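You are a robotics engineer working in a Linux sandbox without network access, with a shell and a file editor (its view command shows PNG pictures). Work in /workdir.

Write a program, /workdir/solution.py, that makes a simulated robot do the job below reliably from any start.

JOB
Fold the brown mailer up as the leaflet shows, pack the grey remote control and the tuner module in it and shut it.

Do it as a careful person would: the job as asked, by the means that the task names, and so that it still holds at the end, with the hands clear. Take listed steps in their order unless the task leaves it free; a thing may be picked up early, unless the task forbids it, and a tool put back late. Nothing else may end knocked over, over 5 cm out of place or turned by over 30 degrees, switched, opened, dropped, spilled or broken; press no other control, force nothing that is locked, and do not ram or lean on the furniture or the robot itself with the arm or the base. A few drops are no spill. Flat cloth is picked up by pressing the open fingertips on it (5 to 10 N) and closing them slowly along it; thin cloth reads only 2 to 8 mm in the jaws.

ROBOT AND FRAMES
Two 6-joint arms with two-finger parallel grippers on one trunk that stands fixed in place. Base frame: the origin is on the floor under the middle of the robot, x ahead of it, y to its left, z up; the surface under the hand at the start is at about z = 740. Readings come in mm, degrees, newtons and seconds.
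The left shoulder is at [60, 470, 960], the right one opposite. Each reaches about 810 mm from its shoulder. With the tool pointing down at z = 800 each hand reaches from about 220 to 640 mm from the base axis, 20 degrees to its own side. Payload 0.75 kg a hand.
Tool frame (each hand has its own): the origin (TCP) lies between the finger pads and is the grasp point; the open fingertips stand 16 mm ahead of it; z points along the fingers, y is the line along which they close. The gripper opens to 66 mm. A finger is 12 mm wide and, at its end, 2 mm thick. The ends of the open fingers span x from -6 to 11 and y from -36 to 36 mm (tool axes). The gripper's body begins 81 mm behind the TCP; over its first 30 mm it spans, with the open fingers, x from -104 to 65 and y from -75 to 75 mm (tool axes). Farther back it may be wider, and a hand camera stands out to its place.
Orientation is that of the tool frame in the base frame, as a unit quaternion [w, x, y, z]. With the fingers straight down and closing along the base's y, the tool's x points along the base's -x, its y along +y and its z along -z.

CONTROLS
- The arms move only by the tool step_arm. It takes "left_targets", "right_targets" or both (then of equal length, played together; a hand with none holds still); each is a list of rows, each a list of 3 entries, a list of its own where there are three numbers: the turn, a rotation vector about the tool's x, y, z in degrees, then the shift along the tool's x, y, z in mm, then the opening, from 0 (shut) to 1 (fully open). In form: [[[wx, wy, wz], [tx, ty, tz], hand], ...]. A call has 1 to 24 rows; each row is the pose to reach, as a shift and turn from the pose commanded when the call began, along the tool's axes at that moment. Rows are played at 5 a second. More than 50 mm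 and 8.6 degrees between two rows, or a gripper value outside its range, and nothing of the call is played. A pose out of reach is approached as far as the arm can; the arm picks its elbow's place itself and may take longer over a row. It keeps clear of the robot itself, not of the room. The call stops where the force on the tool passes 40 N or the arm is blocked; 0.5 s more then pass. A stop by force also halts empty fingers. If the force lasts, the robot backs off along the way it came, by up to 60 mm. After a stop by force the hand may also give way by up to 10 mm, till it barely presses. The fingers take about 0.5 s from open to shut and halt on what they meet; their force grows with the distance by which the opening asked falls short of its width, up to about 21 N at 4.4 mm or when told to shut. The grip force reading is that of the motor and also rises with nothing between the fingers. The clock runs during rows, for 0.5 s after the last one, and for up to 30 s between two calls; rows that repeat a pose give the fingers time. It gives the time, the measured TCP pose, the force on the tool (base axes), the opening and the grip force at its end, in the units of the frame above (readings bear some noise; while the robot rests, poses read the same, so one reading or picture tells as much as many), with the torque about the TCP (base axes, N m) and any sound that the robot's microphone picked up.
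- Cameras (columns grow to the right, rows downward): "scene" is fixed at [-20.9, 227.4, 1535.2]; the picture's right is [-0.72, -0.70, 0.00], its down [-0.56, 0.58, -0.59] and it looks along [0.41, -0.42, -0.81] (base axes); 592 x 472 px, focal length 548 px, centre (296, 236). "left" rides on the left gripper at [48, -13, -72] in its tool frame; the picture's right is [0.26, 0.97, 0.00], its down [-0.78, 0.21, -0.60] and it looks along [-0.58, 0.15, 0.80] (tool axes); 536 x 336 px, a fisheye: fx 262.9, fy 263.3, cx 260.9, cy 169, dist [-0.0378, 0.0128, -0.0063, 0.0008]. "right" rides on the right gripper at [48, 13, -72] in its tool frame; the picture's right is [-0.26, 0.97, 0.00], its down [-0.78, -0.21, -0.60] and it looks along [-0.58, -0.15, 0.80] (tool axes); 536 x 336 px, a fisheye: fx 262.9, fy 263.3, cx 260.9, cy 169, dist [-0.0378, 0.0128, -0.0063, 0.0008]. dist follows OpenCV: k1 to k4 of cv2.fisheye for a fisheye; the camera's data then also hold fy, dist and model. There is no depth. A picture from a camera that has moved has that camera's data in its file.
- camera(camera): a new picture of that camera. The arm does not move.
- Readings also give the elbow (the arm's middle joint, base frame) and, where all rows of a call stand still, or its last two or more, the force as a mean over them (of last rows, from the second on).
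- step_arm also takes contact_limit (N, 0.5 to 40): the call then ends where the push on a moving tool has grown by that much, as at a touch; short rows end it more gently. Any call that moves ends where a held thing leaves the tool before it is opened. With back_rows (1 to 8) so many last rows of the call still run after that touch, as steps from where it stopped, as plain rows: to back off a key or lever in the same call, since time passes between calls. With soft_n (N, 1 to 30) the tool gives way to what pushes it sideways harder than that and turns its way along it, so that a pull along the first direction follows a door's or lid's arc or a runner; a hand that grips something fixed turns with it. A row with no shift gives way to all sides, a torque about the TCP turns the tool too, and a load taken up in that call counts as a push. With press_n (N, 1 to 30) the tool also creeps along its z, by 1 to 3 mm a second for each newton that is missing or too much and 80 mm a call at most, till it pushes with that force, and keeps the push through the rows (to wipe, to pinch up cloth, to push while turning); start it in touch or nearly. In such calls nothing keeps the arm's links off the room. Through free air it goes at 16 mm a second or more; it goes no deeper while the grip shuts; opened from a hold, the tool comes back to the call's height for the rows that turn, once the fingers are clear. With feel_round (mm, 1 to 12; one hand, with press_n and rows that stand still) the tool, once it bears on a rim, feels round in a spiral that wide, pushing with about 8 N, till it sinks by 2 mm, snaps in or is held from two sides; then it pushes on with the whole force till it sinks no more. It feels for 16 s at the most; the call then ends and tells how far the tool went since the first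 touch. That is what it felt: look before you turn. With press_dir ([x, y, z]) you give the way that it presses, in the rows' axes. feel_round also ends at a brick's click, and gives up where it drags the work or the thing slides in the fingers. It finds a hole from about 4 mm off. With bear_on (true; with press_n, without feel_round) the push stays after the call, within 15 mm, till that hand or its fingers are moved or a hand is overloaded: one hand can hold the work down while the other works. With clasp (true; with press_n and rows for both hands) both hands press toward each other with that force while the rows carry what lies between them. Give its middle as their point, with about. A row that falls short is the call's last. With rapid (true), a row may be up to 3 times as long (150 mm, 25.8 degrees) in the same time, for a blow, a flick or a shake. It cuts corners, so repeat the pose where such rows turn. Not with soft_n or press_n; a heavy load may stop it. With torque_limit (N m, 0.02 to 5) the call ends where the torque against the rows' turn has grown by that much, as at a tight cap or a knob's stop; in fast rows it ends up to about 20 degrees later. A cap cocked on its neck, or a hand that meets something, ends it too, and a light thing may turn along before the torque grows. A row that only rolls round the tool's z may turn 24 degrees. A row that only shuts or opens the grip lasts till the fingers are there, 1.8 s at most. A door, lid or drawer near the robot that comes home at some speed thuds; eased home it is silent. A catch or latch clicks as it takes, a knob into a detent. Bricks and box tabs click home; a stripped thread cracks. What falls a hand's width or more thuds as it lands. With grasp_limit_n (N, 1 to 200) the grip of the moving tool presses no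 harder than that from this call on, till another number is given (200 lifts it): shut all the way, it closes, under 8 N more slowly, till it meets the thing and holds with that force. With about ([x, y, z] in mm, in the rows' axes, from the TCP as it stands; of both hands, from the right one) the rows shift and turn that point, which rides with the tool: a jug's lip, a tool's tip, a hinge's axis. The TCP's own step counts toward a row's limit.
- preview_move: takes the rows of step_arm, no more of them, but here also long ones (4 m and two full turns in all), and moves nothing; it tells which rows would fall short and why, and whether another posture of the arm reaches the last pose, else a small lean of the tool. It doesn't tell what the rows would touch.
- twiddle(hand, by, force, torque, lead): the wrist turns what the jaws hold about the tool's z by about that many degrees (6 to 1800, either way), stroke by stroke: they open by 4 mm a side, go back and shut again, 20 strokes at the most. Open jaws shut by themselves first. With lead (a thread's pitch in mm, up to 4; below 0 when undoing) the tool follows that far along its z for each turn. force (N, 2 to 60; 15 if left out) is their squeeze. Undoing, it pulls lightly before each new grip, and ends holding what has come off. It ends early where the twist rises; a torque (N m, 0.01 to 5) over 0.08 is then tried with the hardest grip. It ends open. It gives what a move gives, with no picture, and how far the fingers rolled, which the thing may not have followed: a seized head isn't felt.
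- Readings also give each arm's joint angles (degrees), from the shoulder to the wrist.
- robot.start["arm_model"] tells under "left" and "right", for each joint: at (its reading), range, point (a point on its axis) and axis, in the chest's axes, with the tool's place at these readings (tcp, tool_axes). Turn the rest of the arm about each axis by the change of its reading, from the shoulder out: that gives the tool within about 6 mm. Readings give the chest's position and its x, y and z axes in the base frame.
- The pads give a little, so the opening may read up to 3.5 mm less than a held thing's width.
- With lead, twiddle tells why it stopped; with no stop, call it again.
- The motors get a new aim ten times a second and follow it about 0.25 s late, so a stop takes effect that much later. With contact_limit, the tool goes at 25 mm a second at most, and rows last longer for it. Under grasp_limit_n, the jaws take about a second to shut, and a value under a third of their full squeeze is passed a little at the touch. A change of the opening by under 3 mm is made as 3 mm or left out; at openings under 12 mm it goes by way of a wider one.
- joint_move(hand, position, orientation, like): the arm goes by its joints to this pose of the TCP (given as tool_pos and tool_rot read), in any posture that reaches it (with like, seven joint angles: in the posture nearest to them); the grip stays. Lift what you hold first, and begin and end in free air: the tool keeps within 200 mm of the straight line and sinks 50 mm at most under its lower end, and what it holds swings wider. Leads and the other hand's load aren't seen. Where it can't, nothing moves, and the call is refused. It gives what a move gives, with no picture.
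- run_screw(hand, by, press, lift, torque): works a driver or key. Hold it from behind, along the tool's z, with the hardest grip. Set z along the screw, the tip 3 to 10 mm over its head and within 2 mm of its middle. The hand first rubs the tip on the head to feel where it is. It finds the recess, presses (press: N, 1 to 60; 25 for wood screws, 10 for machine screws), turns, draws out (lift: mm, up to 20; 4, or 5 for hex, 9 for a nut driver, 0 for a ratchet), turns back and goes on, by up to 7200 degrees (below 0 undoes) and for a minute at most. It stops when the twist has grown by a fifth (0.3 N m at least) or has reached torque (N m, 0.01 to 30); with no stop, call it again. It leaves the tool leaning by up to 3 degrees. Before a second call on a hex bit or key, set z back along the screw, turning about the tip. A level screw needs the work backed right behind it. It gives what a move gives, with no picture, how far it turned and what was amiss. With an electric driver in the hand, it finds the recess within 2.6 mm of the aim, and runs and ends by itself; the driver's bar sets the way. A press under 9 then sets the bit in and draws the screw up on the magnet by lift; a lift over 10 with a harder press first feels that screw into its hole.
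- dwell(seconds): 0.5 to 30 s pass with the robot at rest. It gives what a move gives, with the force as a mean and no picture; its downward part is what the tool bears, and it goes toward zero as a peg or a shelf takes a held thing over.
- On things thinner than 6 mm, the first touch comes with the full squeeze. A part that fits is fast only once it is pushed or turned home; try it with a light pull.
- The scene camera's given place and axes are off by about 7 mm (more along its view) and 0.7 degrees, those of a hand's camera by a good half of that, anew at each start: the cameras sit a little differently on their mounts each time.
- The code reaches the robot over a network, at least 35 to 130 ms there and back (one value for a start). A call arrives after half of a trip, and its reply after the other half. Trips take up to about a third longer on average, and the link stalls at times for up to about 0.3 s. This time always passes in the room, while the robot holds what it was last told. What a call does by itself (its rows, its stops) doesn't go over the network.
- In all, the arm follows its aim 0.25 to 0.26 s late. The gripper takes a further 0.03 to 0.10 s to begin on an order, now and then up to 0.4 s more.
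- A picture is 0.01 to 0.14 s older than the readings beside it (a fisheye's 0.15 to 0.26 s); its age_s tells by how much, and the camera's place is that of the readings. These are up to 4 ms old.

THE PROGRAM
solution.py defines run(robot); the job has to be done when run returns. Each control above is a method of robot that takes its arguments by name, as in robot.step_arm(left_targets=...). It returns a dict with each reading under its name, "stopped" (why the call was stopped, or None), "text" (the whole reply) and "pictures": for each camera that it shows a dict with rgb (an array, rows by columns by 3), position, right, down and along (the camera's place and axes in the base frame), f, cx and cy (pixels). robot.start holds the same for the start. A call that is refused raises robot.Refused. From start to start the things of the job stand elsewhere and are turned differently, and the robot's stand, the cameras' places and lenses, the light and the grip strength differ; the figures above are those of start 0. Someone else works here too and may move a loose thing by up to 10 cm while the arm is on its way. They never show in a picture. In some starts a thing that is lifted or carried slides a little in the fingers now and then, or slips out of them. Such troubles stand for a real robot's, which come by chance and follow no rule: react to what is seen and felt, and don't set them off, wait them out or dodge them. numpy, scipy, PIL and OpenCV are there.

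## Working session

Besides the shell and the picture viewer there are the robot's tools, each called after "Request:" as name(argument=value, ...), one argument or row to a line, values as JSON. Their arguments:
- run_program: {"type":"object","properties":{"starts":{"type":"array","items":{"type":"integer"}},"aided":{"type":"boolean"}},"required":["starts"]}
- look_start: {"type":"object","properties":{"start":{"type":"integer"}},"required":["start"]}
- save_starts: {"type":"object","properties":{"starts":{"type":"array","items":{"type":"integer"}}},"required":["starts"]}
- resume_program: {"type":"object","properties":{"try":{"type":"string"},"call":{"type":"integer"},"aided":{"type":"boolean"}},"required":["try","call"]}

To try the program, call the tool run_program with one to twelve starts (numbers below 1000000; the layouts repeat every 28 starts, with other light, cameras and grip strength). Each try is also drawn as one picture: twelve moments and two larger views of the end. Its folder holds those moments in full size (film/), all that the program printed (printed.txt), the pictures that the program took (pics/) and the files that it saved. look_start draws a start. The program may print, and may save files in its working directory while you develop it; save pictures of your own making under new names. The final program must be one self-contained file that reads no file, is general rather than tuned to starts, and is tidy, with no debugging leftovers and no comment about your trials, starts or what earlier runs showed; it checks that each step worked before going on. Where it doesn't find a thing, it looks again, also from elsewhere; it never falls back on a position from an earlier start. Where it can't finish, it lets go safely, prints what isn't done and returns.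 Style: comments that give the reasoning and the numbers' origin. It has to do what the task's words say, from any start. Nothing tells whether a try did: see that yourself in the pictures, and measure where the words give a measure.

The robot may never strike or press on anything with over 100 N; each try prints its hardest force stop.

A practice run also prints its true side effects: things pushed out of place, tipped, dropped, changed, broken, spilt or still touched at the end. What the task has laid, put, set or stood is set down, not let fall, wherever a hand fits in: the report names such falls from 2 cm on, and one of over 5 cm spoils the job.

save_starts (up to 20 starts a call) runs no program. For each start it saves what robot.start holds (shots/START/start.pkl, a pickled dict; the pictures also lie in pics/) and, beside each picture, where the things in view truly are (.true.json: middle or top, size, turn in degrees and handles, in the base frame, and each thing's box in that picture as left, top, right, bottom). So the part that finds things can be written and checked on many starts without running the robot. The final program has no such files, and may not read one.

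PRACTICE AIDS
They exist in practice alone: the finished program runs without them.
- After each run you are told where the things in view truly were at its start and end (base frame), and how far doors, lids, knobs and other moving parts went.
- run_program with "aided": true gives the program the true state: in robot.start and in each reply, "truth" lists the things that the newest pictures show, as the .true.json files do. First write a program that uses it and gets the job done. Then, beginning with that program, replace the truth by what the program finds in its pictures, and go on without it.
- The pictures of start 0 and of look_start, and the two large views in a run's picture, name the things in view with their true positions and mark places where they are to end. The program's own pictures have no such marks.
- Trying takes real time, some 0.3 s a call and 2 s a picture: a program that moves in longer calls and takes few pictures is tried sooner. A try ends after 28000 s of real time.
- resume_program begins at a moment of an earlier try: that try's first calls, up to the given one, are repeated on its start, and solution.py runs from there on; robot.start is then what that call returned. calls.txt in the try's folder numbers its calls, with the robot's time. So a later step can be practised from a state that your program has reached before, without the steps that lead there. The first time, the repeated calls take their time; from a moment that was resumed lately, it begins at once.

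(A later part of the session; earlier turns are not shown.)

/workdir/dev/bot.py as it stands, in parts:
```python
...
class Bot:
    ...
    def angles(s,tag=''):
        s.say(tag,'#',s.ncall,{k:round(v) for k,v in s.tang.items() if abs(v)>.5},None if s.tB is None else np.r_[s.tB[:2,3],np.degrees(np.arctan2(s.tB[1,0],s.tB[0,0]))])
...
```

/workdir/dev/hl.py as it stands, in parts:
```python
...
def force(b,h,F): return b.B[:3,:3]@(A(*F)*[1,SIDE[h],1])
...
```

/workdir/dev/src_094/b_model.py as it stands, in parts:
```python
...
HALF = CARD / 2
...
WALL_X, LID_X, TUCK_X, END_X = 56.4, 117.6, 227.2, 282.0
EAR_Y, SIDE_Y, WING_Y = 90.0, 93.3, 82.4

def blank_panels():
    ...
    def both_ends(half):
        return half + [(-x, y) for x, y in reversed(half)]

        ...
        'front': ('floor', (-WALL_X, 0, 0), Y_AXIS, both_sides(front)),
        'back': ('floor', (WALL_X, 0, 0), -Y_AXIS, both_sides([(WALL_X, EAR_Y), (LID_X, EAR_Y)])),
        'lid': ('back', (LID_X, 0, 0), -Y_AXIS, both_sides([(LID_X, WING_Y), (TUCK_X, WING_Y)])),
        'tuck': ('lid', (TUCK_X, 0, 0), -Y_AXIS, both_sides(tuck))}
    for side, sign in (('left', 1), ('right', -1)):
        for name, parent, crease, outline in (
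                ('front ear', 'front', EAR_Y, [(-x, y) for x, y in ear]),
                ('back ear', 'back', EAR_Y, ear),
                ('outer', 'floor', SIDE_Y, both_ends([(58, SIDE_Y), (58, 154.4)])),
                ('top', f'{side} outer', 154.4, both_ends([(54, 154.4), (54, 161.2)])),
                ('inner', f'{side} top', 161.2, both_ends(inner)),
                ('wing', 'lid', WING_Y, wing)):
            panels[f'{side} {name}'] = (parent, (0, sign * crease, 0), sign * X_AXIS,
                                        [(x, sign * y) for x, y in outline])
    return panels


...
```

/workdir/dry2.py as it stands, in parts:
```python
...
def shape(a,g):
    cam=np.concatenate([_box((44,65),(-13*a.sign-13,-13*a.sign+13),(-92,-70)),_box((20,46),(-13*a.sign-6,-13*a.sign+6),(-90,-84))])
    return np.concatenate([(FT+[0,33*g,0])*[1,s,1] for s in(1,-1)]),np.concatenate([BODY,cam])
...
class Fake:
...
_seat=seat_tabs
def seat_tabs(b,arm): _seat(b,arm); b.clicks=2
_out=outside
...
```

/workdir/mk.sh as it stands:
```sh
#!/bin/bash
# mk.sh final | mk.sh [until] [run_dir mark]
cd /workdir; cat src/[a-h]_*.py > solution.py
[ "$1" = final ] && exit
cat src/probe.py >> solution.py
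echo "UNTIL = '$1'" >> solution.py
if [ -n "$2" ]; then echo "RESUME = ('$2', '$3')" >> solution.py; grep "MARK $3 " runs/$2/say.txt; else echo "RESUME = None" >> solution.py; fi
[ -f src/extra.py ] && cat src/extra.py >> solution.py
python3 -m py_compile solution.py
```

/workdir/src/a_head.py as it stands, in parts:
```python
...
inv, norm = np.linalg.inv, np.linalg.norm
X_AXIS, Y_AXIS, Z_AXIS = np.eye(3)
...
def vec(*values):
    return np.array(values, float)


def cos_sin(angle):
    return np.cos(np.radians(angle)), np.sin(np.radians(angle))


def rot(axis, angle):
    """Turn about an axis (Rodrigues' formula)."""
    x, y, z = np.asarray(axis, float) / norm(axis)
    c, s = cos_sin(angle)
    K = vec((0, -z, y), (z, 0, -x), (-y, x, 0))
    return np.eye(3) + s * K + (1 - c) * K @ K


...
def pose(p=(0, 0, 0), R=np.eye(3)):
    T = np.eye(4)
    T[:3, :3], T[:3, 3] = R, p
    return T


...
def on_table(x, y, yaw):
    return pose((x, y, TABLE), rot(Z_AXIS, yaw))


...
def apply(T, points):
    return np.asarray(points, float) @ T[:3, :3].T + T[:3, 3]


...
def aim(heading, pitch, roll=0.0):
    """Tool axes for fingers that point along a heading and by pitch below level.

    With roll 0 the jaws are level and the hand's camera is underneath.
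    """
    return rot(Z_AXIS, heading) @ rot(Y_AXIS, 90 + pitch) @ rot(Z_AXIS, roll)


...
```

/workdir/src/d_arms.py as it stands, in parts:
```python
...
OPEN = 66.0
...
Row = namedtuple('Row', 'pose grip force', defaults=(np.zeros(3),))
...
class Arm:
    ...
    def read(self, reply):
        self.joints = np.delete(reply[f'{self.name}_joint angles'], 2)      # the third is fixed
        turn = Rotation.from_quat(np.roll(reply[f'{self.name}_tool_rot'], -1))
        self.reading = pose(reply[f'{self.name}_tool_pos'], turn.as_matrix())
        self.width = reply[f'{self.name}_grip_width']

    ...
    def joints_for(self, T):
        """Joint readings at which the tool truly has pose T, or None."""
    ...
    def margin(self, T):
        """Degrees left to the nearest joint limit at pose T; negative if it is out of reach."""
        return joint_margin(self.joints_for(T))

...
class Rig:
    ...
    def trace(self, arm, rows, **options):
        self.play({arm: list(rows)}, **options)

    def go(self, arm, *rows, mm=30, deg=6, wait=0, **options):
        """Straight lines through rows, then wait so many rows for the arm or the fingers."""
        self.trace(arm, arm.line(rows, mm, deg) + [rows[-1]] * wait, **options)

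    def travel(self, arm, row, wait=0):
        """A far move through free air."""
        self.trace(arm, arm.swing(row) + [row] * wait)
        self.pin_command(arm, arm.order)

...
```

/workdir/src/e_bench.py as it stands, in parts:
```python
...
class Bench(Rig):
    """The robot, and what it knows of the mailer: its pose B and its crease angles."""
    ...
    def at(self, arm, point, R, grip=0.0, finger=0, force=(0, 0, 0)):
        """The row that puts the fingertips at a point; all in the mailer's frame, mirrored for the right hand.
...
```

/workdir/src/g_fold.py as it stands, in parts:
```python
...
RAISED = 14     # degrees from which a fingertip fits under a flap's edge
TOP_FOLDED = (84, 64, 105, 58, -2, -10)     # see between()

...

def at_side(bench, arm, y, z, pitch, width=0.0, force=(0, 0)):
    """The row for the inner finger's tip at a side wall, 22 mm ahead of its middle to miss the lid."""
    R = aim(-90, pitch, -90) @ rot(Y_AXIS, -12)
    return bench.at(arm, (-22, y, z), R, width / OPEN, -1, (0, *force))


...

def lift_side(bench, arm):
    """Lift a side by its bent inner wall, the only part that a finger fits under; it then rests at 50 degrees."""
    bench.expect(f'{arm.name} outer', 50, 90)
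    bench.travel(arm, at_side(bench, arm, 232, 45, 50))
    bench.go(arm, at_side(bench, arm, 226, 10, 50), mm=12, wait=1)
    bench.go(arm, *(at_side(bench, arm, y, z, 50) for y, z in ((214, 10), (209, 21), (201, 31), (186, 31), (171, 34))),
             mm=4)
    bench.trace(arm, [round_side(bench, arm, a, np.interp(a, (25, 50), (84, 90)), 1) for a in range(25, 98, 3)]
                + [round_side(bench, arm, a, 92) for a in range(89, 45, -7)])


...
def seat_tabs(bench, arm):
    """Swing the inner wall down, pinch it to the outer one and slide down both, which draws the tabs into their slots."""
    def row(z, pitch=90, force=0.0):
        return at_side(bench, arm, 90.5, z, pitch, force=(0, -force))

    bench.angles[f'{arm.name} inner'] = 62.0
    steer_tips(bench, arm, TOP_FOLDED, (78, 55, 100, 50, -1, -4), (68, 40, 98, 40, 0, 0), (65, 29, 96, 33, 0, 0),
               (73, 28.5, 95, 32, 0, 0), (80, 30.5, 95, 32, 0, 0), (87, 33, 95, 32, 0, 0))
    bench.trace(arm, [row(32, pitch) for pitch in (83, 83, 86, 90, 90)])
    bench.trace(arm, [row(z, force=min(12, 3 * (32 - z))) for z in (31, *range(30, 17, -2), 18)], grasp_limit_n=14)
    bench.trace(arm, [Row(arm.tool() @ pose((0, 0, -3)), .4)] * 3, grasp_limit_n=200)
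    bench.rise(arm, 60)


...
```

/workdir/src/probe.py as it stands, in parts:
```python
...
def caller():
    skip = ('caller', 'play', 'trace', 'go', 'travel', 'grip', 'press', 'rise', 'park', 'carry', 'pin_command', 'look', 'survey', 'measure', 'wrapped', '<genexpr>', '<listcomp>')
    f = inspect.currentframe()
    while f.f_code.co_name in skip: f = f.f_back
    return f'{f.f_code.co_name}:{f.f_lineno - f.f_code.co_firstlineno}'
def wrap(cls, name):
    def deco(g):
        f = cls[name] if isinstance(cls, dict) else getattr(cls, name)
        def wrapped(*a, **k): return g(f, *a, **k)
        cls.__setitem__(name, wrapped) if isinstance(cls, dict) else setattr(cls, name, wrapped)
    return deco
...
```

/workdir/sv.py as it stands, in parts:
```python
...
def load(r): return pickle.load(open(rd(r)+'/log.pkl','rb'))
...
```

```bash
cd /workdir && for r in 095_start30 095_start38 095_start43 094_start3 093_start3; do echo == $r; grep -E "lift_side|roll_side|steer_tips|seat_tabs|HEARD" runs/$r/say.txt | cut -c1-170 | head -26; done
```

```text
== 095_start30
#244 . lift_side:3 r [-22.3 233.3  43.9] e [ 0  1 -1] F [2 0 3] w 0.0 o 23 
#245 . lift_side:4 r [-20.7 225.3   9.5] e [ 1 -1 -1] F [-4  1  4] w 0.0 o 22 
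#246 . lift_side:5 r [-21.  172.8  32.4] e [ 1  2 -2] F [-3  3  2] w 0.0 o 22 rout=9 rtop=11 rinn=51
#248 . lift_side:7 r [-21.2 156.1  68. ] e [ 1  0 -1] F [ 1 -2  3] w 0.0 o 22 lout=2 rbear=83 rout=43 rtop=2 rinn=25
#249 . roll_side:6 r [-22.  164.4  60.5] e [0 1 0] F [1 0 3] w 0.0 o 22 rout=40
#250 . roll_side:7 r [-20.5 151.4  48.6] e [2 1 0] F [-4  3  3] w 0.0 o 22 rout=43
#251 . roll_side:8 r [-21.6 105.   73. ] e [0 1 0] F [-5  9  3] w 22.1 o 23 rbear=90 rout=90 rtop=5 rfear=90
#252 . steer_tips:7 r [-28.1  92.5  56.1] e [-6 -2 -5] F [ 3 -2  8] w 22.8 o 21 rout=87 rtop=88 rinn=37
#253 . steer_tips:7 r [-22.4  81.6  41.9] e [ 0 -1  2] F [-4  3  4] w 30.4 o 22 rtop=96 rinn=42
#254 . steer_tips:7 r [-19.9  90.3  34.5] e [ 2 -1  2] F [ 7 -7 -2] w 9.4 o 22 rout=90 rtop=70 rinn=110
#255 . seat_tabs:7 r [-20.3  90.4  33.9] e [2 0 2] F [-6  7  6] w 8.4 o 23 rtop=79 rinn=102
#256 HEARD click, click
#256 . seat_tabs:8 r [-21.5  90.8  16.4] e [ 0  0 -2] F [ 2  1 14] w 9.2 o 22 rtop=82 rinn=98
#257 . seat_tabs:16 r [-25.6  93.   13.9] e [-3  2 -5] F [ 1 -2 -4] w 25.9 o 22 
#258 . seat_tabs:17 r [-22.7  91.1  76.1] e [-1  0 -3] F [ 0  0 -4] w 25.9 o 22 
#281 . lift_side:3 l [-22.2 233.   44.3] e [ 0  1 -1] F [ 2 -1  2] w 0.0 o 21 lout=0
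#282 . lift_side:4 l [-22.7 225.9   9. ] e [-1  0 -1] F [-4  2  3] w 0.0 o 21 
#283 . lift_side:5 l [-21.2 173.5  32.5] e [ 1  3 -1] F [-4  5  3] w 0.0 o 22 lout=8 ltop=19 linn=42
#285 . lift_side:7 l [-22.  155.3  68.5] e [ 0 -1  0] F [ 1 -1  3] w 0.0 o 21 lout=42 ltop=8 linn=20
#286 . roll_side:6 l [-21.4 163.   60.4] e [ 1 -1  0] F [ 1 -2  2] w 0.0 o 19 
#287 . roll_side:7 l [-22.4 149.7  48.3] e [ 0  0 -1] F [-4  5  4] w 0.0 o 21 
#288 . roll_side:8 l [-23.2 105.7  71.3] e [-1  2 -1] F [-7 11  3] w 21.9 o 20 lfear=90 lbear=90 lout=90 ltop=11
#289 . steer_tips:7 l [-20.6  98.5  59.1] e [ 1  4 -2] F [ 1  6 18] w 21.9 o 20 lfear=92 lbear=93 ltop=99 linn=24 B[374 -16  -1]
#290 . steer_tips:7 l [-23.1  81.8  42.3] e [-1 -1  2] F [-6  9  4] w 30.3 o 21 lfear=89 lbear=89 linn=38
#291 . steer_tips:7 l [-18.9  91.   34.2] e [3 0 2] F [ 5 -7 -1] w 9.8 o 21 ltop=76 linn=104
#292 HEARD click, click
== 095_start38
#251 . lift_side:3 r [-21.  234.2  44.9] e [1 2 0] F [2 0 2] w 0.0 o 21 
#252 . lift_side:4 r [-22.2 227.6  10.5] e [0 2 0] F [-3  2  4] w 0.0 o 21 
#253 . lift_side:5 r [-20.7 173.3  33.8] e [1 2 0] F [-6  5  2] w 0.0 o 22 rout=7 rtop=9 rinn=52
#255 . lift_side:7 r [-22.7 157.2  69.1] e [-1  1  0] F [ 0 -1  3] w 0.0 o 22 rout=40 rtop=2 rinn=28
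#256 . roll_side:6 r [-22.3 165.2  60.1] e [0 1 0] F [ 1 -2  2] w 0.0 o 22 rout=38
#257 . roll_side:7 r [-21.6 151.   49.1] e [0 1 0] F [-3  3  2] w 0.0 o 22 rout=40
#258 . roll_side:8 r [-23.  103.9  74.1] e [-1  0  1] F [-5  7  2] w 22.5 o 22 rfear=90 rout=90 rbear=90
#259 . steer_tips:7 r [-25.6  93.7  57.9] e [-4 -1 -3] F [ 3 -4  8] w 23.0 o 22 rout=87 rtop=89 rinn=37
#260 . steer_tips:7 r [-22.9  80.4  42.5] e [-1 -3  2] F [-5  6  4] w 30.5 o 22 rtop=86 rinn=52
#261 . steer_tips:7 r [-21.3  88.2  34.9] e [ 1 -3  2] F [ 6 -9 -1] w 9.8 o 22 rout=90 rtop=70 rinn=110
#262 . seat_tabs:7 r [-22.1  89.   34.4] e [ 0 -2  2] F [-5  6  2] w 8.5 o 20 rtop=80 rinn=101
#263 HEARD click, click
#263 . seat_tabs:8 r [-21.7  89.3  19.6] e [ 0 -1  2] F [ 3 -4 16] w 9.2 o 21 
#264 . seat_tabs:16 r [-23.7  93.6  18.6] e [-1  4 -4] F [-1  0 -4] w 26.0 o 23 rinn=99
#265 . seat_tabs:17 r [-22.6  91.3  81.3] e [ 0  2 -1] F [ 0  1 -4] w 26.0 o 23 
#288 . lift_side:3 l [-23.5 231.8  44.1] e [-2  0 -1] F [0 0 3] w 0.0 o 23 lout=0
#289 . lift_side:4 l [-22.9 225.6   9.5] e [-1  0 -1] F [-4  2  4] w 0.0 o 21 
#290 . lift_side:5 l [-20.3 173.4  31.9] e [ 2  2 -2] F [-5  4  4] w 0.0 o 22 lout=9 ltop=12 linn=50
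#292 . lift_side:7 l [-22.5 156.8  69.2] e [-1  1  0] F [ 1 -1  4] w 0.0 o 22 lout=44 ltop=2 linn=25
#293 . roll_side:6 l [-22.8 164.   60. ] e [-1  0 -1] F [0 0 1] w 0.0 o 21 lout=40
#294 . roll_side:7 l [-21.4 150.   48.4] e [ 1  0 -1] F [-2  3  2] w 0.0 o 21 lfear=85 lout=45
#295 . roll_side:8 l [-23.2 103.4  73.1] e [-1 -1  0] F [-5  9  1] w 22.0 o 21 lfear=90 lbear=90 lout=90 ltop=6 linn=28
#296 . steer_tips:7 l [-24.8  95.3  56.5] e [-3  1 -4] F [ 3 -3 10] w 23.0 o 19 lout=86 ltop=83 linn=42
#297 . steer_tips:7 l [-23.8  80.9  41.8] e [-2 -2  2] F [-5  7  5] w 29.0 o 21 lout=90 ltop=96
#298 . steer_tips:7 l [-19.5  90.3  34.6] e [ 2 -1  2] F [ 5 -8 -1] w 10.5 o 22 ltop=70 linn=108
#299 . seat_tabs:7 l [-19.6  91.1  34.1] e [2 1 2] F [-5  9  6] w 8.5 o 21 ltop=73
== 095_start43
#258 . lift_side:3 r [-24.2 234.1  44.7] e [-2  2  0] F [1 0 2] w 0.0 o 21 
#259 . lift_side:4 r [-22.5 226.3   8.5] e [ 0  0 -1] F [-4  1  3] w 0.0 o 21 
#260 . lift_side:5 r [-20.9 173.5  32.7] e [ 1  2 -1] F [-4  4  4] w 0.0 o 22 rout=8 rtop=12 rinn=51
#262 . lift_side:7 r [-21.9 158.2  67.2] e [ 0  2 -2] F [1 0 2] w 0.0 o 21 rout=42 rtop=2 rinn=25
#263 . roll_side:6 r [-22.8 165.4  59.2] e [-1  2 -1] F [ 0 -1  2] w 0.0 o 21 
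#264 . roll_side:7 r [-22.5 150.6  49.3] e [-1  1  0] F [-4  3  4] w 0.0 o 21 
#265 . roll_side:8 r [-21.8 105.   72.7] e [0 1 0] F [-6  8  3] w 21.6 o 22 rfear=90 rbear=90 rout=90 B[385 -18   1]
#266 . steer_tips:7 r [-19.   97.6  63.6] e [3 3 3] F [ 4  2 16] w 22.7 o 22 back=86 lbear=92 rfear=103 rbear=125 rout=92 rtop=74
#268 . steer_tips:7 r [-7.5 90.1 64.5] e [0 0 0] F [ 4 -4  2] w 26.0 o 23 rfear=89 rbear=89 rout=89 rtop=78 rinn=29 B[392 -12   3]
#275 . roll_side:6 r [-22.7 165.6  59.1] e [-1  2 -1] F [1 0 2] w 0.0 o 22 rbear=83 rout=51
#276 . roll_side:7 r [-22.8 149.2  48.3] e [-1 -1 -1] F [-4  3  3] w 0.0 o 22 
#277 . roll_side:8 r [-23.7 100.7  73.3] e [-2 -3  1] F [-4  5  2] w 22.4 o 21 rfear=88 rbear=88 rout=82 rtop=46
#278 . steer_tips:7 r [-26.4  91.7  59.6] e [-4 -3 -1] F [ 2 -2 14] w 23.2 o 21 rfear=96 rout=88 rtop=71 rinn=46
#279 . steer_tips:7 r [-22.1  81.2  42.8] e [ 0 -2  3] F [-6  7  4] w 28.8 o 21 rfear=93 rbear=90 rout=90 rtop=83 rinn=56
#280 . steer_tips:7 r [-21.2  90.6  32.7] e [1 0 0] F [ 6 -8 -3] w 9.8 o 20 lbear=90 rfear=90 rtop=70 rinn=110 B[389 -15   0]
#281 . seat_tabs:7 r [-20.2  91.4  32.7] e [2 1 1] F [-4  6  0] w 8.4 o 21 rtop=74 rinn=107
#282 . seat_tabs:8 r [-22.3  91.9  15.8] e [ 0  1 -2] F [ 3 -3 14] w 8.7 o 20 
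#283 . seat_tabs:12 r [-23.3  91.7  20.7] e [-1  1 -5] F [-2  3 -1] w 13.7 o 21 rinn=105
#284 . seat_tabs:13 r [-19.6  89.6  18.7] e [ 2 -1  2] F [-1  1  4] w 14.0 o 20 
#285 . seat_tabs:14 r [-18.3  91.2  17.9] e [4 1 1] F [0 1 7] w 8.7 o 21 
#286 . seat_tabs:15 r [-18.2  91.7  13.8] e [4 1 5] F [ 2  2 25] w 8.7 o 20 
#287 . seat_tabs:12 r [-24.6  90.1  23. ] e [-3  0 -3] F [ 1  1 -5] w 13.7 o 21 
#288 . seat_tabs:13 r [-20.3  89.7  20.1] e [ 2 -1  3] F [0 0 3] w 13.7 o 21 
#289 . seat_tabs:14 r [-19.8  91.3  19.3] e [2 1 2] F [1 1 5] w 8.7 o 21  B[391 -14   1]
#290 . seat_tabs:15 r [-19.3  91.6  13.3] e [3 1 4] F [ 1  3 25] w 8.7 o 20 rtop=76
#291 . seat_tabs:16 r [-20.5  93.4  12.8] e [-1  2 -3] F [ 1  0 -5] w 26.9 o 22 
== 094_start3
#266 . roll_side:14 r [-23.2 234.   43.3] e [-1  2 -2] F [1 0 3] w 0.0 o 21 back=88 lfear=89 lout=2 linn=22 rfear=82 rbear=81 rinn=31 front=89 lbear=91 tuck=2 B[384 -17  
#267 . roll_side:15 r [-21.  227.6   8.4] e [ 1  2 -2] F [-3  2  4] w 0.0 o 20 
#268 . roll_side:16 r [-19.6 173.7  33.4] e [ 2  3 -1] F [-5  2  3] w 0.0 o 20 rout=5 rtop=8 rinn=60
#270 . roll_side:17 r [-21.3 155.8  69. ] e [1 0 0] F [1 0 2] w 0.0 o 20 rfear=84 rout=39 rtop=2 rinn=36
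#271 . roll_side:19 r [-19.3 151.5  48.9] e [3 2 0] F [-4  5  5] w 0.0 o 20 
#272 . roll_side:20 r [-21.3 104.1  73. ] e [1 0 0] F [-5  7  2] w 22.1 o 20 rfear=90 rbear=90 rout=90 rtop=4
#273 . roll_side:26 r [-21.4 102.7  71.3] e [1 1 0] F [-2  7  7] w 22.1 o 19 rtop=8 rinn=44
#274 . roll_side:26 r [-21.3  99.9  69.1] e [ 1  2 -1] F [-3  9 11] w 22.1 o 20 rtop=19 rinn=58
#275 . roll_side:26 r [-21.1  97.3  65.9] e [1 1 0] F [-1  5 11] w 22.9 o 21 rtop=42
#276 . roll_side:26 r [-23.8  96.1  57.6] e [-2  2 -3] F [ 4 -2  9] w 23.2 o 20 rout=86 rtop=77 rinn=53
#277 . roll_side:26 r [-26.1  87.1  52.1] e [-4 -2  0] F [-5  6  5] w 22.0 o 21 rout=88 rtop=75 rinn=59
#278 . roll_side:26 r [-23.2  81.1  42.7] e [-1 -2  3] F [-5  7  3] w 29.5 o 21 rout=90 rinn=62
#279 . roll_side:26 r [-20.2  82.   34.3] e [2 1 3] F [-6  8  5] w 29.9 o 20 rtop=88
#283 . roll_side:26 r [-18.5  85.8  33.1] e [3 2 3] F [-5  9  4] w 22.0 o 22 back=86 rtop=92 rinn=70
#284 . roll_side:26 r [-18.7  87.2  33.7] e [3 0 2] F [ 4 -5  2] w 17.1 o 21 rtop=79 rinn=88
#285 . roll_side:26 r [-19.1  90.5  34.1] e [ 3 -1  2] F [ 5 -6  0] w 9.7 o 21 rtop=70 rinn=110
#286 HEARD click, click
#286 . roll_side:27 r [-20.5  91.3  33.5] e [2 1 2] F [-4  6  1] w 8.6 o 20 rtop=80 rinn=100
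#287 . roll_side:30 r [-20.   90.8  31.6] e [2 0 6] F [ 0  2 22] w 9.2 o 21 
#288 . roll_side:30 r [-20.6  91.4  22.4] e [1 1 4] F [ 0  2 19] w 9.4 o 22 
#289 . roll_side:38 r [-22.6  94.8  22.9] e [-1  3 -3] F [ 5 -7 -5] w 26.3 o 22 rinn=98
#290 . roll_side:39 r [-21.4  94.4  83.9] e [ 0  3 -1] F [ 2 -2 -5] w 26.3 o 21 
#291 . roll_side:40 r [-23.3  87.3  80.8] e [-1 -2  1] F [-3  4  2] w 0.0 o 21 
#292 . roll_side:41 r [-22.8  87.3  70.3] e [-1 -2  1] F [ 1 -1  3] w 0.0 o 21 
#293 . roll_side:42 r [-23.6  88.4  63.8] e [-2 -1 -1] F [ 0  3 24] w 0.0 o 19 rtop=95 rinn=85
#294 . roll_side:43 r [-22.8  90.   91.7] e [-1  1 -3] F [ 0  0 -5] w 0.0 o 21 
== 093_start3
#266 . roll_side:14 r [-23.2 234.   43.3] e [-1  2 -2] F [1 0 3] w 0.0 o 21 back=88 lfear=89 lout=2 linn=22 rfear=82 rbear=81 rinn=31 front=89 lbear=91 tuck=2 B[384 -17  
#268 . roll_side:15 r [-21.2 226.3   8.6] e [ 1  0 -1] F [-4  1  5] w 0.0 o 20 
#269 . roll_side:16 r [-19.3 173.1  33.5] e [ 3  2 -1] F [-4  4  3] w 0.0 o 20 rout=5 rtop=8 rinn=60
#271 . roll_side:17 r [-21.1 155.1  69.5] e [ 1 -1  1] F [ 0 -2  3] w 0.0 o 20 rfear=84 rout=40 rtop=2 rinn=34
#272 . roll_side:19 r [-19.5 151.4  48.5] e [2 1 0] F [-5  4  3] w 0.0 o 21 
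#273 . roll_side:20 r [-21.1 104.2  72.5] e [1 0 0] F [-6  8  2] w 22.1 o 21 rfear=90 rbear=90 rout=90 rtop=5
#274 . roll_side:26 r [-21.  102.9  70.8] e [ 1  2 -1] F [-6  9  6] w 22.1 o 20 rtop=9 rinn=43
#275 . roll_side:26 r [-20.9 100.5  69.2] e [ 1  2 -1] F [-4  9 12] w 22.3 o 20 rtop=19 rinn=55
#276 . roll_side:26 r [-20.5  97.4  65.5] e [2 1 0] F [-1  6 12] w 22.9 o 21 rtop=47 rinn=53
#277 . roll_side:26 r [-25.5  94.8  56.8] e [-3  0 -4] F [ 5 -2  9] w 23.2 o 20 rout=84 rtop=73
#278 . roll_side:26 r [-27.   86.5  52. ] e [-5 -3 -1] F [-5  5  4] w 22.1 o 20 rout=88 rinn=62
#279 . roll_side:26 r [-23.3  80.5  42.8] e [-1 -3  3] F [-6  6  4] w 30.2 o 20 rout=90 rtop=76
#280 . roll_side:26 r [-20.5  81.6  34. ] e [1 1 3] F [-6  8  6] w 30.4 o 20 rtop=88
#282 . roll_side:26 r [-17.8  85.1  33.5] e [4 1 3] F [ 4 -3  3] w 22.0 o 16 back=86 rtop=92 rinn=69 B[386 -15   3]
#283 . roll_side:26 r [-17.2  85.8  37.7] e [ 5 -2  6] F [ 4 -5 -2] w 16.2 o 15 rtop=77 rinn=91
#284 . roll_side:26 r [-18.7  88.4  38.2] e [ 3 -3  6] F [ 6 -7 -4] w 10.3 o 14 rtop=69 rinn=111
#285 . roll_side:27 r [-18.6  88.8  40.1] e [ 3 -2  8] F [-6  7  0] w 8.6 o 16 rtop=79 rinn=101
#286 HEARD click, click
#286 . roll_side:30 r [-19.4  88.3  34.3] e [ 3 -2  8] F [ 1  0 19] w 8.8 o 13 
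#287 . roll_side:30 r [-19.1  88.6  27.6] e [ 3 -2 10] F [-1  3 18] w 9.2 o 16 
#288 . roll_side:31 r [-19.9  87.3  36.4] e [ 0 -1  6] F [ 1 -2 -5] w 25.9 o 16  B[384 -14   2]
#289 . roll_side:32 r [-18.6  87.5  98.4] e [ 1 -1  8] F [ 0 -1 -5] w 25.9 o 17 
#290 . roll_side:33 r [-21.7  85.4  87.8] e [ 0 -4  8] F [-1  2  2] w 0.0 o 17 
#291 . roll_side:34 r [-21.2  84.8  77.2] e [ 1 -4  8] F [0 0 2] w 0.0 o 16 
#292 . roll_side:35 r [-24.9  87.6  65.3] e [-3 -1  0] F [ 2  0 17] w 0.0 o 14 rtop=83 rinn=96
#293 . roll_side:36 r [-21.2  86.4 100. ] e [ 1 -3  5] F [ 1  0 -5] w 0.0 o 16 
```

```bash
cd /workdir && cp -r src dev/src_097 && python3 - <<'EOF'
import re
p='src/g_fold.py'; s=open(p).read()
a=s.index('def at_side(bench'); b=s.index('def seat_tabs(')
new='''def at_side(bench, arm, y, z, pitch, width=0.0, force=(0, 0), finger=-1):
    """The row for the inner (or outer) finger's tip at a side wall, 22 mm ahead of its middle to miss the lid."""
    R = aim(-90, pitch, -90) @ rot(Y_AXIS, -12)
    return bench.at(arm, (-22, y, z), R, width / OPEN, finger, (0, *force))


def on_outer(angle, r, off=0.0):
    """y and z of a point r up the outer wall when it stands at an angle, and off its middle plane outward."""
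    c, s = cos_sin(angle)
    return SIDE_Y + r * c + off * s, HALF + r * s - off * c


def crease_top(bench, arm):
    """Bend the crease between the outer wall and its narrow top, and the outer wall's own.

    A crease is weaker once it has been bent, so a mere push would only bend the inner wall further.
    Pinched together with the top, it cannot.
    """
    def under(y, z, width):
        return at_side(bench, arm, y, z, 50, width, finger=1)

    def pinching(outer, pitch, deep=-1.5, width=0.0):
        y, z = on_outer(outer, TOP_Y - SIDE_Y) - deep * vec(*cos_sin(pitch))
        return at_side(bench, arm, y, z, pitch, width, finger=0)

    # The outer finger slides under the bent inner wall as far as the top, and lifts the side by it.
    bench.travel(arm, under(240, 45, 44))
    bench.go(arm, under(228, 7, 44), mm=12, wait=1)
    bench.go(arm, under(190, 7, 44), under(154, 6, 44), mm=4)
    bench.trace(arm, [under(*on_outer(angle, 59, HALF), 30) for angle in range(8, 36, 3)]
                + [under(*on_outer(35, 59, HALF), width) for width in (24, 18, 12, 6)])
    bench.trace(arm, [pinching(35, 50, 2)] * 3, grasp_limit_n=200)
    bench.trace(arm, [pinching(*p) for p in np.linspace((35, 50, 2), (6, 105, -1.5), 16)] + [pinching(6, 105)] * 2)
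    bench.trace(arm, [pinching(*p) for p in np.linspace((6, 105), (86, 105), 21)]
                + [pinching(*p) for p in np.linspace((86, 105), (50, 100), 8)])
    bench.go(arm, pinching(50, 100, -1.5, 30), wait=2)
    bench.go(arm, pinching(50, 100, -75, 30), mm=15)


def between(bench, arm, station):
    """The row for a station: y and z of the inner fingertip, of the outer one, and of the force."""
    y, z, outer_y, outer_z, *force = station
    across = outer_y - y, z - outer_z
    return at_side(bench, arm, y, z, np.degrees(np.arctan2(*across)), norm(across), force)


def steer_tips(bench, arm, *stations):
    bench.trace(arm, [between(bench, arm, station) for a, b in zip(stations, stations[1:])
                      for station in np.linspace(a, b, 5)[1:]])


def roll_side(bench, arm):
    """Push the outer wall upright; then the inner finger climbs over its top and presses that down on the ears."""
    def behind(angle, r):
        return at_side(bench, arm, *on_outer(angle, r, HALF), 50, force=vec(*cos_sin(angle + 90)))

    start = min(bench.angles[f'{arm.name} outer'], 88) - 14
    bench.travel(arm, Row(pose(50 * Z_AXIS) @ behind(start, 105).pose, 0.0))
    bench.go(arm, behind(start, 105), behind(start, 59), mm=8)
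    bench.trace(arm, [behind(angle, 59) for angle in np.linspace(start, 90, 16)])
    steer_tips(bench, arm, (94.7, 60.4, 95.5, 59.7, -1, 0), (93, 70, 101, 63, -1, 0), (82, 74, 100, 61, -1, 0),
               (76, 68, 98, 57, -1, -2), TOP_FOLDED)


'''
s=s[:a]+new+s[b:]
s=s.replace("TOP_FOLDED = (84, 64, 105, 58, -2, -10)","TOP_FOLDED = (76, 62, 98, 55, -1, -4)")
s=s.replace("(78, 55, 100, 50, -1, -4), (68, 40","(74, 54, 98, 50, -1, -3), (68, 40")
s=s.replace('''                lift_side(bench, arm)
            (roll_side if bench.angles[inner] < 42 else roll_again)(bench, arm)
''','''                crease_top(bench, arm)
                bench.angles.update({outer: 44.0, top: 45.0})
            roll_side(bench, arm)
''')
open(p,'w').write(s)
p='src/b_model.py'; s=open(p).read()
s=s.replace("EAR_Y, SIDE_Y, WING_Y = 90.0, 93.3, 82.4","EAR_Y, SIDE_Y, TOP_Y, WING_Y = 90.0, 93.3, 154.4, 82.4")
s=s.replace("(58, 154.4)","(58, TOP_Y)").replace("outer', 154.4, both_ends([(54, 154.4)","outer', TOP_Y, both_ends([(54, TOP_Y)")
open(p,'w').write(s)
EOF
./mk.sh && cat dry2.py | head -120
```

```text
"""dry2.py first_step B.x B.y yaw [leaf]: kinematic run of solution.py with clearances."""
import sys,pickle,os,inspect
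import numpy as np
from scipy.spatial import cKDTree
exec(open('/workdir/solution.py').read())
def _box(x,y,z,step=7.):
    ax=[np.linspace(a,b,max(2,int((b-a)/step)+1)) for a,b in(x,y,z)]; G=np.stack(np.meshgrid(*ax,indexing='ij'),-1); m=np.zeros(G.shape[:3],bool)
    m[[0,-1]]=True; m[:,[0,-1]]=True; m[:,:,[0,-1]]=True; return G[m]
def _finger(z0,z1):
    out=[]
    for z in np.arange(z0,z1,-4.):
        yi=np.interp(-z,[-16.5,50,74],[0,7,8]); yo=np.interp(-z,[-16.5,20,40,74],[2,20,25,26]); xa=np.interp(-z,[-16.5,42,56],[-3,-25,-19]); xb=np.interp(-z,[-16.5,42,56],[8,26,20])
        out.append(_box((xa,xb),(yi,yo),(z,z+.01),6.))
    return np.concatenate(out)
FT=_finger(16.5,-82)
BODY=np.concatenate([_box((-19,19),(-75,75),(-98,-81)),_box((-37,12),(-18,18),(-134,-87)),_box((-68,-37),(-12,12),(-134,-118)),
    apply(pose((-87,0,-117),rot((0,1,0),25)),_box((-23,23),(-22,22),(-13,13))),_box((-30,38),(-30,30),(-225,-134),12)])
def shape(a,g):
    cam=np.concatenate([_box((44,65),(-13*a.sign-13,-13*a.sign+13),(-92,-70)),_box((20,46),(-13*a.sign-6,-13*a.sign+6),(-90,-84))])
    return np.concatenate([(FT+[0,33*g,0])*[1,s,1] for s in(1,-1)]),np.concatenate([BODY,cam])
def poly_dist(P,poly):
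    poly=np.array(poly,float); a=poly; e=np.roll(poly,-1,0)-a; d=P[:,None,:2]-a; t=np.clip((d*e).sum(-1)/(e*e).sum(-1),0,1)
    r=norm(d-t[...,None]*e,axis=-1).min(1)
    cr=((a[:,1]>P[:,None,1])!=((a+e)[:,1]>P[:,None,1]))&(d[...,0]<e[:,0]*d[...,1]/np.where(e[:,1]==0,1e-9,e[:,1]))
    return np.hypot(np.where(cr.sum(1)%2,0,r),P[:,2])-1.4
LEAF=float(os.environ.get('LEAF',640)); WIDE=float(os.environ.get('WIDE',300))
class Refused(Exception): pass
class Fake:
    Refused=Refused
    def __init__(s,start):
        s.start=start; s.r=dict(start); s.arms={h:Arm(h,k,start) for h,k in(('left',1),('right',-1))}; s.T={h:a.reading for h,a in s.arms.items()}; s.rows=0; s.calls=0
    def step_arm(s,left_targets=None,right_targets=None,**k):
        s.calls+=1; s.rows+=len(left_targets or right_targets)
        for h,rows in(('left',left_targets),('right',right_targets)):
            if rows is None: continue
            assert len(rows)<=24; prev=np.eye(4)
            for w,t,g in rows:
                D=pose(t,from_rotvec(w)); d,a=gap(prev,D); prev=D; assert d<=50 and a<=8.6 and 0<=g<=1,(d,a,g)
                q=s.arms[h].solve(s.T[h]@D); assert joint_margin(q)>0,('limit',q)
            s.T[h]=T=s.T[h]@D; s.r=dict(s.r); s.r[h+'_tool_pos']=T[:3,3].tolist(); s.r[h+'_tool_rot']=np.roll(Rotation.from_matrix(T[:3,:3]).as_quat(),1).tolist(); s.r[h+'_joint angles']=np.insert(q,2,0).tolist(); s.r[h+'_grip_width']=66*g if g else 2 if any(f.function=='hold_front' for f in inspect.stack(0)) else 40
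        return s.r
    def joint_move(s,**k): return s.r
    def check(s,b,orders,who):
        free=any(f.function in('travel','park','scan_table') for f in inspect.stack(0)[:6]); n=len(next(iter(orders.values()))); worst={}; F=panel_frames(b.angles)
        def low(k,v): worst[k]=min(worst.get(k,1e9),v)
        for i in sorted({*range(0,n,2),n-1}):
            rows={a:orders[a][i].row if a in orders else a.row for a in b.arms}; W={a:[apply(r.pose,p) for p in shape(a,r.grip)] for a,r in rows.items()}
            for a in orders:
                h=a.name[0]; P=np.concatenate(W[a]); Q=P[abs(P[:,1])<200]
                if len(Q): low(h+'leaf',((LEAF-Q[:,0])*.866+(Q[:,2]-740)*.5).min()-10)
                low(h+'deck',np.hypot(np.maximum(P[:,0]-185,0),np.maximum(P[:,2]-833,0)).min()-8); low(h+'table',W[a][1][:,2].min()-765)
                Q=P[P[:,2]<860]
                if len(Q) and h=='l': low('wide',WIDE-Q[:,1].max())
                low(h+'joint',joint_margin(orders[a][i].joints)-8)
                if b.B is not None:
                  for name in PANELS:
                    Q=apply(inv(b.B@F[name]),P if free else W[a][1]); Q=Q[abs(Q[:,2])<15]
                    if len(Q): low(h+('~' if free else 'body ')+short(name),poly_dist(Q,PANELS[name][3]).min()-(10 if free else 4))
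            low('hands',cKDTree(np.concatenate(W[b.left])).query(np.concatenate(W[b.right])[::2],distance_upper_bound=60)[0].min()-15)
        bad=' '.join(f'{k}:{v:.0f}' for k,v in worst.items() if v<0)
        if bad: print('  ',who,[f.function for f in inspect.stack(0) if f.function in [x.__name__ for x,_ in STEPS]],bad)
    def prepare(s,b,names,first):
        b.B=on_table(*map(float,sys.argv[2:5])); b.room=LEAF; b.home=on_table(min(WORK_X,LEAF-END_X-8),-10,0)
        k=names.index(sys.argv[1]); A=b.angles; b.left_edge=float(os.environ.get('EDGE',280))
        if k>names.index('prepare_right'): A.update({n:86. for n in A if 'ear' in n}); A.update({n:20. for n in A if 'inner' in n})
        if k>names.index('tilt_back'): A.update(back=16.)
        if k>names.index('tilt_front'): A.update(front=22.)
        if k>names.index('fold_right'): A.update(front=88.,back=88.)
        for side in('left','right'):
            if k>names.index('fold_'+side): A.update({n:90. for n in A if n.startswith(side) and 'wing' not in n})
        if k>names.index('crease_right'): A.update({'tuck':54.,'right wing':91.})
        if k>names.index('crease_left'): A.update({'left wing':91.})
        A['lid']=float(os.environ.get('LID',0)); b.goods={'tuner module':on_table(500,230,50),'remote control':on_table(420,-370,80)}; b.park(*b.arms)
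        return names.index(sys.argv[1])
Bench.look=lambda b,arm=None:None
Bench.measure=lambda *a:True
def _sight(b,arm,sights):
    for x,y,z,hd,p,r in sights:
        R=arm.mirror@aim(hd,p,r)@arm.mirror; T=max([pose(b.B[:3,3]+arm.mirror@(x,y+k,z)-R@TIP,R) for k in(0,40,80,120)],key=lambda T:min(arm.margin(T),10))
        b.travel(arm,Row(T,1.))
    b.park(arm); return True
Bench.sight_blank=_sight; Bench.find_blank=lambda b:None
class Good: share=1
locate_goods=lambda b,*a:scan_table(b)
find_block=lambda v,size,*a:(1,SPY[1].goods['tuner module' if size[0]==40 else 'remote control'])
fit_block=lambda v,T,size:(T,Good)
XS=[16,-21,-33,-18,25,25]
def find_inside(b,v,name,r): return XS.pop(0)
def clear_table(b): pass
_seat=seat_tabs
def seat_tabs(b,arm): _seat(b,arm); b.clicks=2
_out=outside
def outside(b,arm,name,r,lid,tuck,R,force=0.,off=0.):
    b.angles['lid']=lid
    if name=='tuck': b.angles['tuck']=tuck
    return _out(b,arm,name,r,lid,tuck,R,0.,off)
if os.environ.get('AGAIN'):
    _ls=lock_side
    def lock_side(b,arm):
        b.angles.update({arm.name+' outer':50.,arm.name+' top':45.,arm.name+' inner':62.}); _ls(b,arm)
_init=Bench.__init__
def _i(b,r): _init(b,r); SPY.append(b)
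Bench.__init__=_i
RESUME=None; STRICT=True; UNTIL=os.environ.get('UNTIL','')
if __name__=='__main__':
    os.makedirs('/tmp/dry',exist_ok=True); os.chdir('/tmp/dry'); f=Fake(pickle.load(open('/workdir/shots/%s/start.pkl'%os.environ.get('S',10),'rb'))); run(f); print(f.calls,'calls',f.rows/5+f.calls*.6,'s')
```

```bash
cd /workdir && UNTIL=fold_left python3 dry2.py fold_right 376 -10 0; ./mk.sh fold_left 097_start43 fold_right
```

```text
   prop_front:3 ['fold_right'] ltable:-9 lbody front:-2
   prop_front:4 ['fold_right'] ltable:-16 lbody front:-5 lbody lfear:-3
   prop_front:6 ['fold_right'] ltable:-16 lbody front:-5 lbody lfear:-3
   raise_back:12 ['fold_right'] r~tuck:-11 r~rwin:-9
   raise_back:16 ['fold_right'] ltable:-16 lbody front:-5 lbody lfear:-3
   crease_top:20 ['fold_right'] rjoint:-2 rbody rwin:-4
   crease_top:21 ['fold_right'] rbody tuck:-2 rbody rwin:-4
   roll_side:6 ['fold_right'] r~rinn:-10
   steer_tips:1 ['fold_right'] rbody lid:-0 rbody tuck:-2
   seat_tabs:8 ['fold_right'] rbody tuck:-2
   seat_tabs:9 ['fold_right'] rbody lid:-2 rbody tuck:-3 rbody rwin:-1
   press_top:4 ['fold_right'] rbody tuck:-0
   fold_right:19 ['fold_right'] ltable:-16 lbody front:-5 lbody lfear:-3
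   fold_left:18 ['fold_left'] rbody front:-0
   fold_left:19 ['fold_left'] rbody front:-0
   fold_left:20 ['fold_left'] rbody front:-0
   crease_top:14 ['fold_left'] wide:-0
   crease_top:20 ['fold_left'] ljoint:-2 lbody lwin:-4
   crease_top:21 ['fold_left'] lbody tuck:-2 lbody lwin:-4
   roll_side:6 ['fold_left'] l~linn:-10
   steer_tips:1 ['fold_left'] ljoint:-0
   steer_tips:1 ['fold_left'] lbody lid:-0 lbody tuck:-2 hands:-3
   seat_tabs:8 ['fold_left'] lbody tuck:-2
   seat_tabs:9 ['fold_left'] lbody lid:-2 lbody tuck:-3 lbody lwin:-1
   press_top:4 ['fold_left'] lbody tuck:-0
   fold_left:23 ['fold_left'] rbody front:-0
   slide_tray:3 ['fold_left'] rbody front:-0
   fold_left:25 ['fold_left'] rbody front:-0
ok
101 calls 262.6 s
#312 MARK fold_right t 718.3 real 134 
```

```bash
cd /workdir && cat > /tmp/t1.py <<'EOF'
import sys,os,pickle
sys.argv=['x']
src=open('/workdir/dry2.py').read().split("Bench.look=lambda")[0]
exec(src)
f=Fake(pickle.load(open('/workdir/shots/10/start.pkl','rb'))); b=Bench(f); b.B=on_table(376,-10,0)
for arm in b.arms:
  for tilt in (12,18,24):
    for (y,z,p) in ((154,8,105),(154,8,100),(125,52,105),(97,62,105),(90,18,90)):
        R=aim(-90,p,-90)@rot(Y_AXIS,-tilt); r=b.at(arm,(-22,y,z),R)
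        F,Bd=shape(arm,0); P=apply(inv(b.B)@r.pose,Bd)*(1,arm.sign,1); P=P[(P[:,1]<140)&(P[:,2]<240)]
        i=P[:,0].argmax()
        print(arm.name,tilt,y,z,p,'maxX',P[i].round(),'margin',round(arm.margin(r.pose)),arm.joints_for(r.pose).round())
EOF
python3 /tmp/t1.py
```

```text
left 12 154 8 105 maxX [ 63.  92. 154.] margin 31 [ 57.  39.  93. -22.  55.  69.]
left 12 154 8 100 maxX [ 63. 105. 158.] margin 34 [ 55.  36.  98. -21.  49.  68.]
left 12 125 52 105 maxX [ 63.  63. 198.] margin 32 [ 59.  38.  86. -20.  65.  67.]
left 12 97 62 105 maxX [ 63.  35. 208.] margin 29 [ 60.  41.  78. -19.  70.  66.]
left 12 90 18 90 maxX [ 63.  68. 175.] margin 32 [ 57.  38.  91. -14.  45.  67.]
left 18 154 8 105 maxX [ 46.  90. 161.] margin 32 [ 59.  38.  97. -30.  52.  77.]
left 18 154 8 100 maxX [ 46. 104. 166.] margin 34 [ 58.  36. 101. -29.  46.  77.]
left 18 125 52 105 maxX [ 46.  61. 205.] margin 34 [ 61.  36.  90. -27.  61.  73.]
left 18 97 62 105 maxX [ 46.  33. 215.] margin 31 [ 62.  39.  82. -25.  66.  72.]
left 18 90 18 90 maxX [ 46.  68. 183.] margin 33 [ 60.  37.  95. -24.  42.  76.]
left 24 154 8 105 maxX [ 28.  89. 167.] margin 33 [ 61.  37. 100. -38.  50.  85.]
left 24 154 8 100 maxX [ 28. 103. 172.] margin 35 [ 60.  35. 104. -39.  43.  87.]
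left 24 125 52 105 maxX [ 28.  60. 211.] margin 35 [ 63.  35.  93. -34.  58.  80.]
left 24 97 62 105 maxX [ 28.  32. 221.] margin 32 [ 64.  38.  86. -32.  63.  78.]
left 24 90 18 90 maxX [ 28.  68. 189.] margin 33 [ 62.  37.  98. -34.  39.  88.]
right 12 154 8 105 maxX [ 63. 135. 165.] margin 33 [ 55.  37.  98. -23.  53.  69.]
right 12 154 8 100 maxX [ 63. 134. 163.] margin 36 [ 54.  34. 102. -22.  47.  68.]
right 12 125 52 105 maxX [ 63. 106. 209.] margin 35 [ 57.  35.  91. -21.  62.  67.]
right 12 97 62 105 maxX [ 63.  78. 219.] margin 32 [ 59.  38.  83. -20.  67.  66.]
right 12 90 18 90 maxX [ 63. 112. 175.] margin 34 [ 56.  36.  96. -15.  43.  66.]
right 18 154 8 105 maxX [ 46. 133. 173.] margin 34 [ 57.  36. 102. -31.  50.  77.]
right 18 154 8 100 maxX [ 46. 140. 173.] margin 37 [ 56.  33. 106. -31.  43.  78.]
right 18 125 52 105 maxX [ 46. 104. 217.] margin 36 [ 59.  34.  95. -27.  58.  73.]
right 18 97 62 105 maxX [ 46.  76. 227.] margin 34 [ 61.  36.  87. -26.  63.  72.]
right 18 90 18 90 maxX [ 46. 112. 183.] margin 33 [ 58.  35.  99. -25.  39.  77.]
right 24 154 8 105 maxX [ 28. 131. 179.] margin 35 [ 60.  35. 105. -40.  47.  86.]
right 24 154 8 100 maxX [ 28. 139. 179.] margin 35 [ 59.  33. 109. -41.  41.  89.]
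right 24 125 52 105 maxX [ 28. 102. 223.] margin 37 [ 62.  33.  98. -35.  55.  80.]
right 24 97 62 105 maxX [ 28.  74. 233.] margin 35 [ 63.  35.  91. -33.  60.  78.]
right 24 90 18 90 maxX [ 28. 112. 189.] margin 31 [ 61.  34. 102. -36.  37.  89.]
```

```bash
cd /workdir && python3 - <<'EOF'
p='src/g_fold.py'; s=open(p).read()
s=s.replace('''force=(0, 0), finger=-1):
    """The row for the inner (or outer) finger's tip at a side wall, 22 mm ahead of its middle to miss the lid."""''','''force=(0, 0), finger=-1, x=-22):
    """The row for the inner (or outer) finger's tip at a side wall; the hand leans forward to miss the lid."""''')
s=s.replace("bench.at(arm, (-22, y, z), R, width / OPEN, finger, (0, *force))","bench.at(arm, (x, y, z), R, width / OPEN, finger, (0, *force))")
s=s.replace("at_side(bench, arm, y, z, 50, width, finger=1)","at_side(bench, arm, y, z, 50, width, finger=1, x=-34)")
s=s.replace("at_side(bench, arm, y, z, pitch, width, finger=0)","at_side(bench, arm, y, z, pitch, width, finger=0, x=-34)")
s=s.replace("pinching(50, 100, -75, 30)","pinching(50, 100, -90, 30)")
s=s.replace("pose(50 * Z_AXIS) @ behind(start, 105)","pose(80 * Z_AXIS) @ behind(start, 105)")
open(p,'w').write(s)
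EOF
./mk.sh; UNTIL=fold_left python3 dry2.py fold_right 376 -10 0 | grep -E "crease_top|roll_side|steer"; ./mk.sh fold_left 097_start43 fold_right
cat > src/extra.py <<'EOF'
STRICT = True
CHUNK = 4
@wrap(Rig, 'play')
def play2(f, b, paths, *a, **k):
    who = [x.function for x in inspect.stack(0)]
    if not ({'crease_top', 'roll_side', 'seat_tabs'} & set(who)) or 'travel' in who: return f(b, paths, *a, **k)
    for i in range(0, max(map(len, paths.values())), CHUNK): f(b, {arm: p[i:i + CHUNK] for arm, p in paths.items()}, *a, **k)
EOF
sed -i "s/'measure', 'wrapped'/'measure', 'play2', 'wrapped'/" src/probe.py; ./mk.sh fold_left 097_start43 fold_right
```

```text
   crease_top:20 ['fold_right'] rjoint:-3
   steer_tips:1 ['fold_right'] rbody lid:-0 rbody tuck:-2
   crease_top:14 ['fold_left'] wide:-0
   crease_top:20 ['fold_left'] ljoint:-3
   steer_tips:1 ['fold_left'] ljoint:-0
   steer_tips:1 ['fold_left'] lbody lid:-0 lbody tuck:-2 hands:-3
#312 MARK fold_right t 718.3 real 134 
#312 MARK fold_right t 718.3 real 134 
```

Request:
resume_program(
  try="097_start43",
  call=312,
  aided=true,
)

```text
start 43: the program ran to its end; ended at 861 s after 85 calls; force stops 2, the hardest at 50 N; side effects: none; picture: runs/098_start43/film.png
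truly, at the start (base frame, mm): brown mailer middle [327.0, -54.0, 741.0], turned -61.0 degrees; grey remote control middle [447.0, -406.0, 749.0], turned -172.0 degrees; brown mailer inside top [330.0, -52.0, 743.0], turned -61.0 degrees; tuner module middle [463.0, 268.0, 748.0], turned -93.0 degrees; brown mailer right inner wall middle [419.0, -222.0, 741.0], turned to 0.0 degrees (shut 90.0, open 0.0); brown mailer right wall top middle [403.0, -193.0, 741.0], turned to 0.0 degrees (shut 90.0, open 0.0); brown mailer right front ear middle [307.0, -196.0, 741.0], turned to -0.0 degrees (shut 90.0, open 0.0); brown mailer right outer wall middle [386.0, -163.0, 741.0], turned to -0.0 degrees (shut 90.0, open 0.0); brown mailer right back ear middle [457.0, -114.0, 741.0], turned to 0.0 degrees (shut 90.0, open 0.0); brown mailer left outer wall middle [267.0, 55.0, 741.0], turned to -0.0 degrees (shut 90.0, open 0.0); brown mailer left wall top middle [251.0, 84.0, 741.0], turned to 0.0 degrees (shut 90.0, open 0.0); brown mailer left inner wall middle [235.0, 113.0, 741.0], turned to 0.0 degrees (shut 90.0, open 0.0); brown mailer left back ear middle [347.0, 88.0, 741.0], turned to 0.0 degrees (shut 90.0, open 0.0); brown mailer front wall middle [251.0, -96.0, 741.0], turned to 0.0 degrees (shut 90.0, open 0.0); brown mailer left front ear middle [196.0, 5.0, 741.0], turned to -0.0 degrees (shut 90.0, open 0.0); brown mailer back wall middle [403.0, -12.0, 741.0], turned to -0.0 degrees (shut 90.0, open 0.0)
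truly, at the end (base frame, mm): brown mailer middle [372.0, -10.0, 741.0], turned -89.0 degrees; grey remote control middle [447.0, -406.0, 749.0], turned -172.0 degrees; brown mailer inside top [376.0, -10.0, 743.0], turned -89.0 degrees; tuner module middle [463.0, 268.0, 748.0], turned -93.0 degrees; lens brush middle [325.0, 377.0, 789.0], turned -90.0 degrees; air blower middle [400.0, 377.0, 796.0], turned -90.0 degrees; swab tube middle [475.0, 377.0, 785.0], turned -90.0 degrees; brown mailer right lid wing middle [433.0, -113.0, 858.0], turned to 0.0 degrees (shut 90.0, open 0.0); brown mailer left lid wing middle [428.0, 96.0, 858.0], turned to 0.1 degrees (shut 90.0, open 0.0); brown mailer right wall top middle [374.0, -100.0, 802.0], turned to 91.2 degrees (shut 90.0, open 0.0); screen cleaner middle [550.0, 377.0, 792.0], turned -90.0 degrees; brown mailer left wall top middle [369.0, 80.0, 802.0], turned to 93.2 degrees (shut 90.0, open 0.0); brown mailer right outer wall middle [374.0, -104.0, 772.0], turned to 89.5 degrees (shut 90.0, open 0.0); brown mailer right inner wall middle [374.0, -96.0, 772.0], turned to 88.1 degrees (shut 90.0, open 0.0); brown mailer left outer wall middle [369.0, 83.0, 772.0], turned to 89.6 degrees (shut 90.0, open 0.0); brown mailer left inner wall middle [369.0, 76.0, 772.0], turned to 86.1 degrees (shut 90.0, open 0.0)
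truly, parts that move: brown mailer right inner wall turns from 90 (shut) to 0 (open) degrees: 0 at the start, -13.1 to 108.7 on the way, 88.1 at the end; brown mailer right wall top turns from 90 (shut) to 0 (open) degrees: 0 at the start, -4.7 to 94.7 on the way, 91.2 at the end; brown mailer right front ear turns from 90 (shut) to 0 (open) degrees: -0 at the start, -0 to 106 on the way, 89.5 at the end; brown mailer right outer wall turns from 90 (shut) to 0 (open) degrees: -0 at the start, -0 to 90.9 on the way, 89.5 at the end; brown mailer right back ear turns from 90 (shut) to 0 (open) degrees: 0 at the start, 0 to 100.1 on the way, 89.5 at the end; brown mailer left outer wall turns from 90 (shut) to 0 (open) degrees: -0 at the start, -0 to 90.4 on the way, 89.6 at the end; brown mailer left wall top turns from 90 (shut) to 0 (open) degrees: 0 at the start, 0 to 93.5 on the way, 93.2 at the end; brown mailer left inner wall turns from 90 (shut) to 0 (open) degrees: 0 at the start, 0 to 109.6 on the way, 86.1 at the end
ok
```

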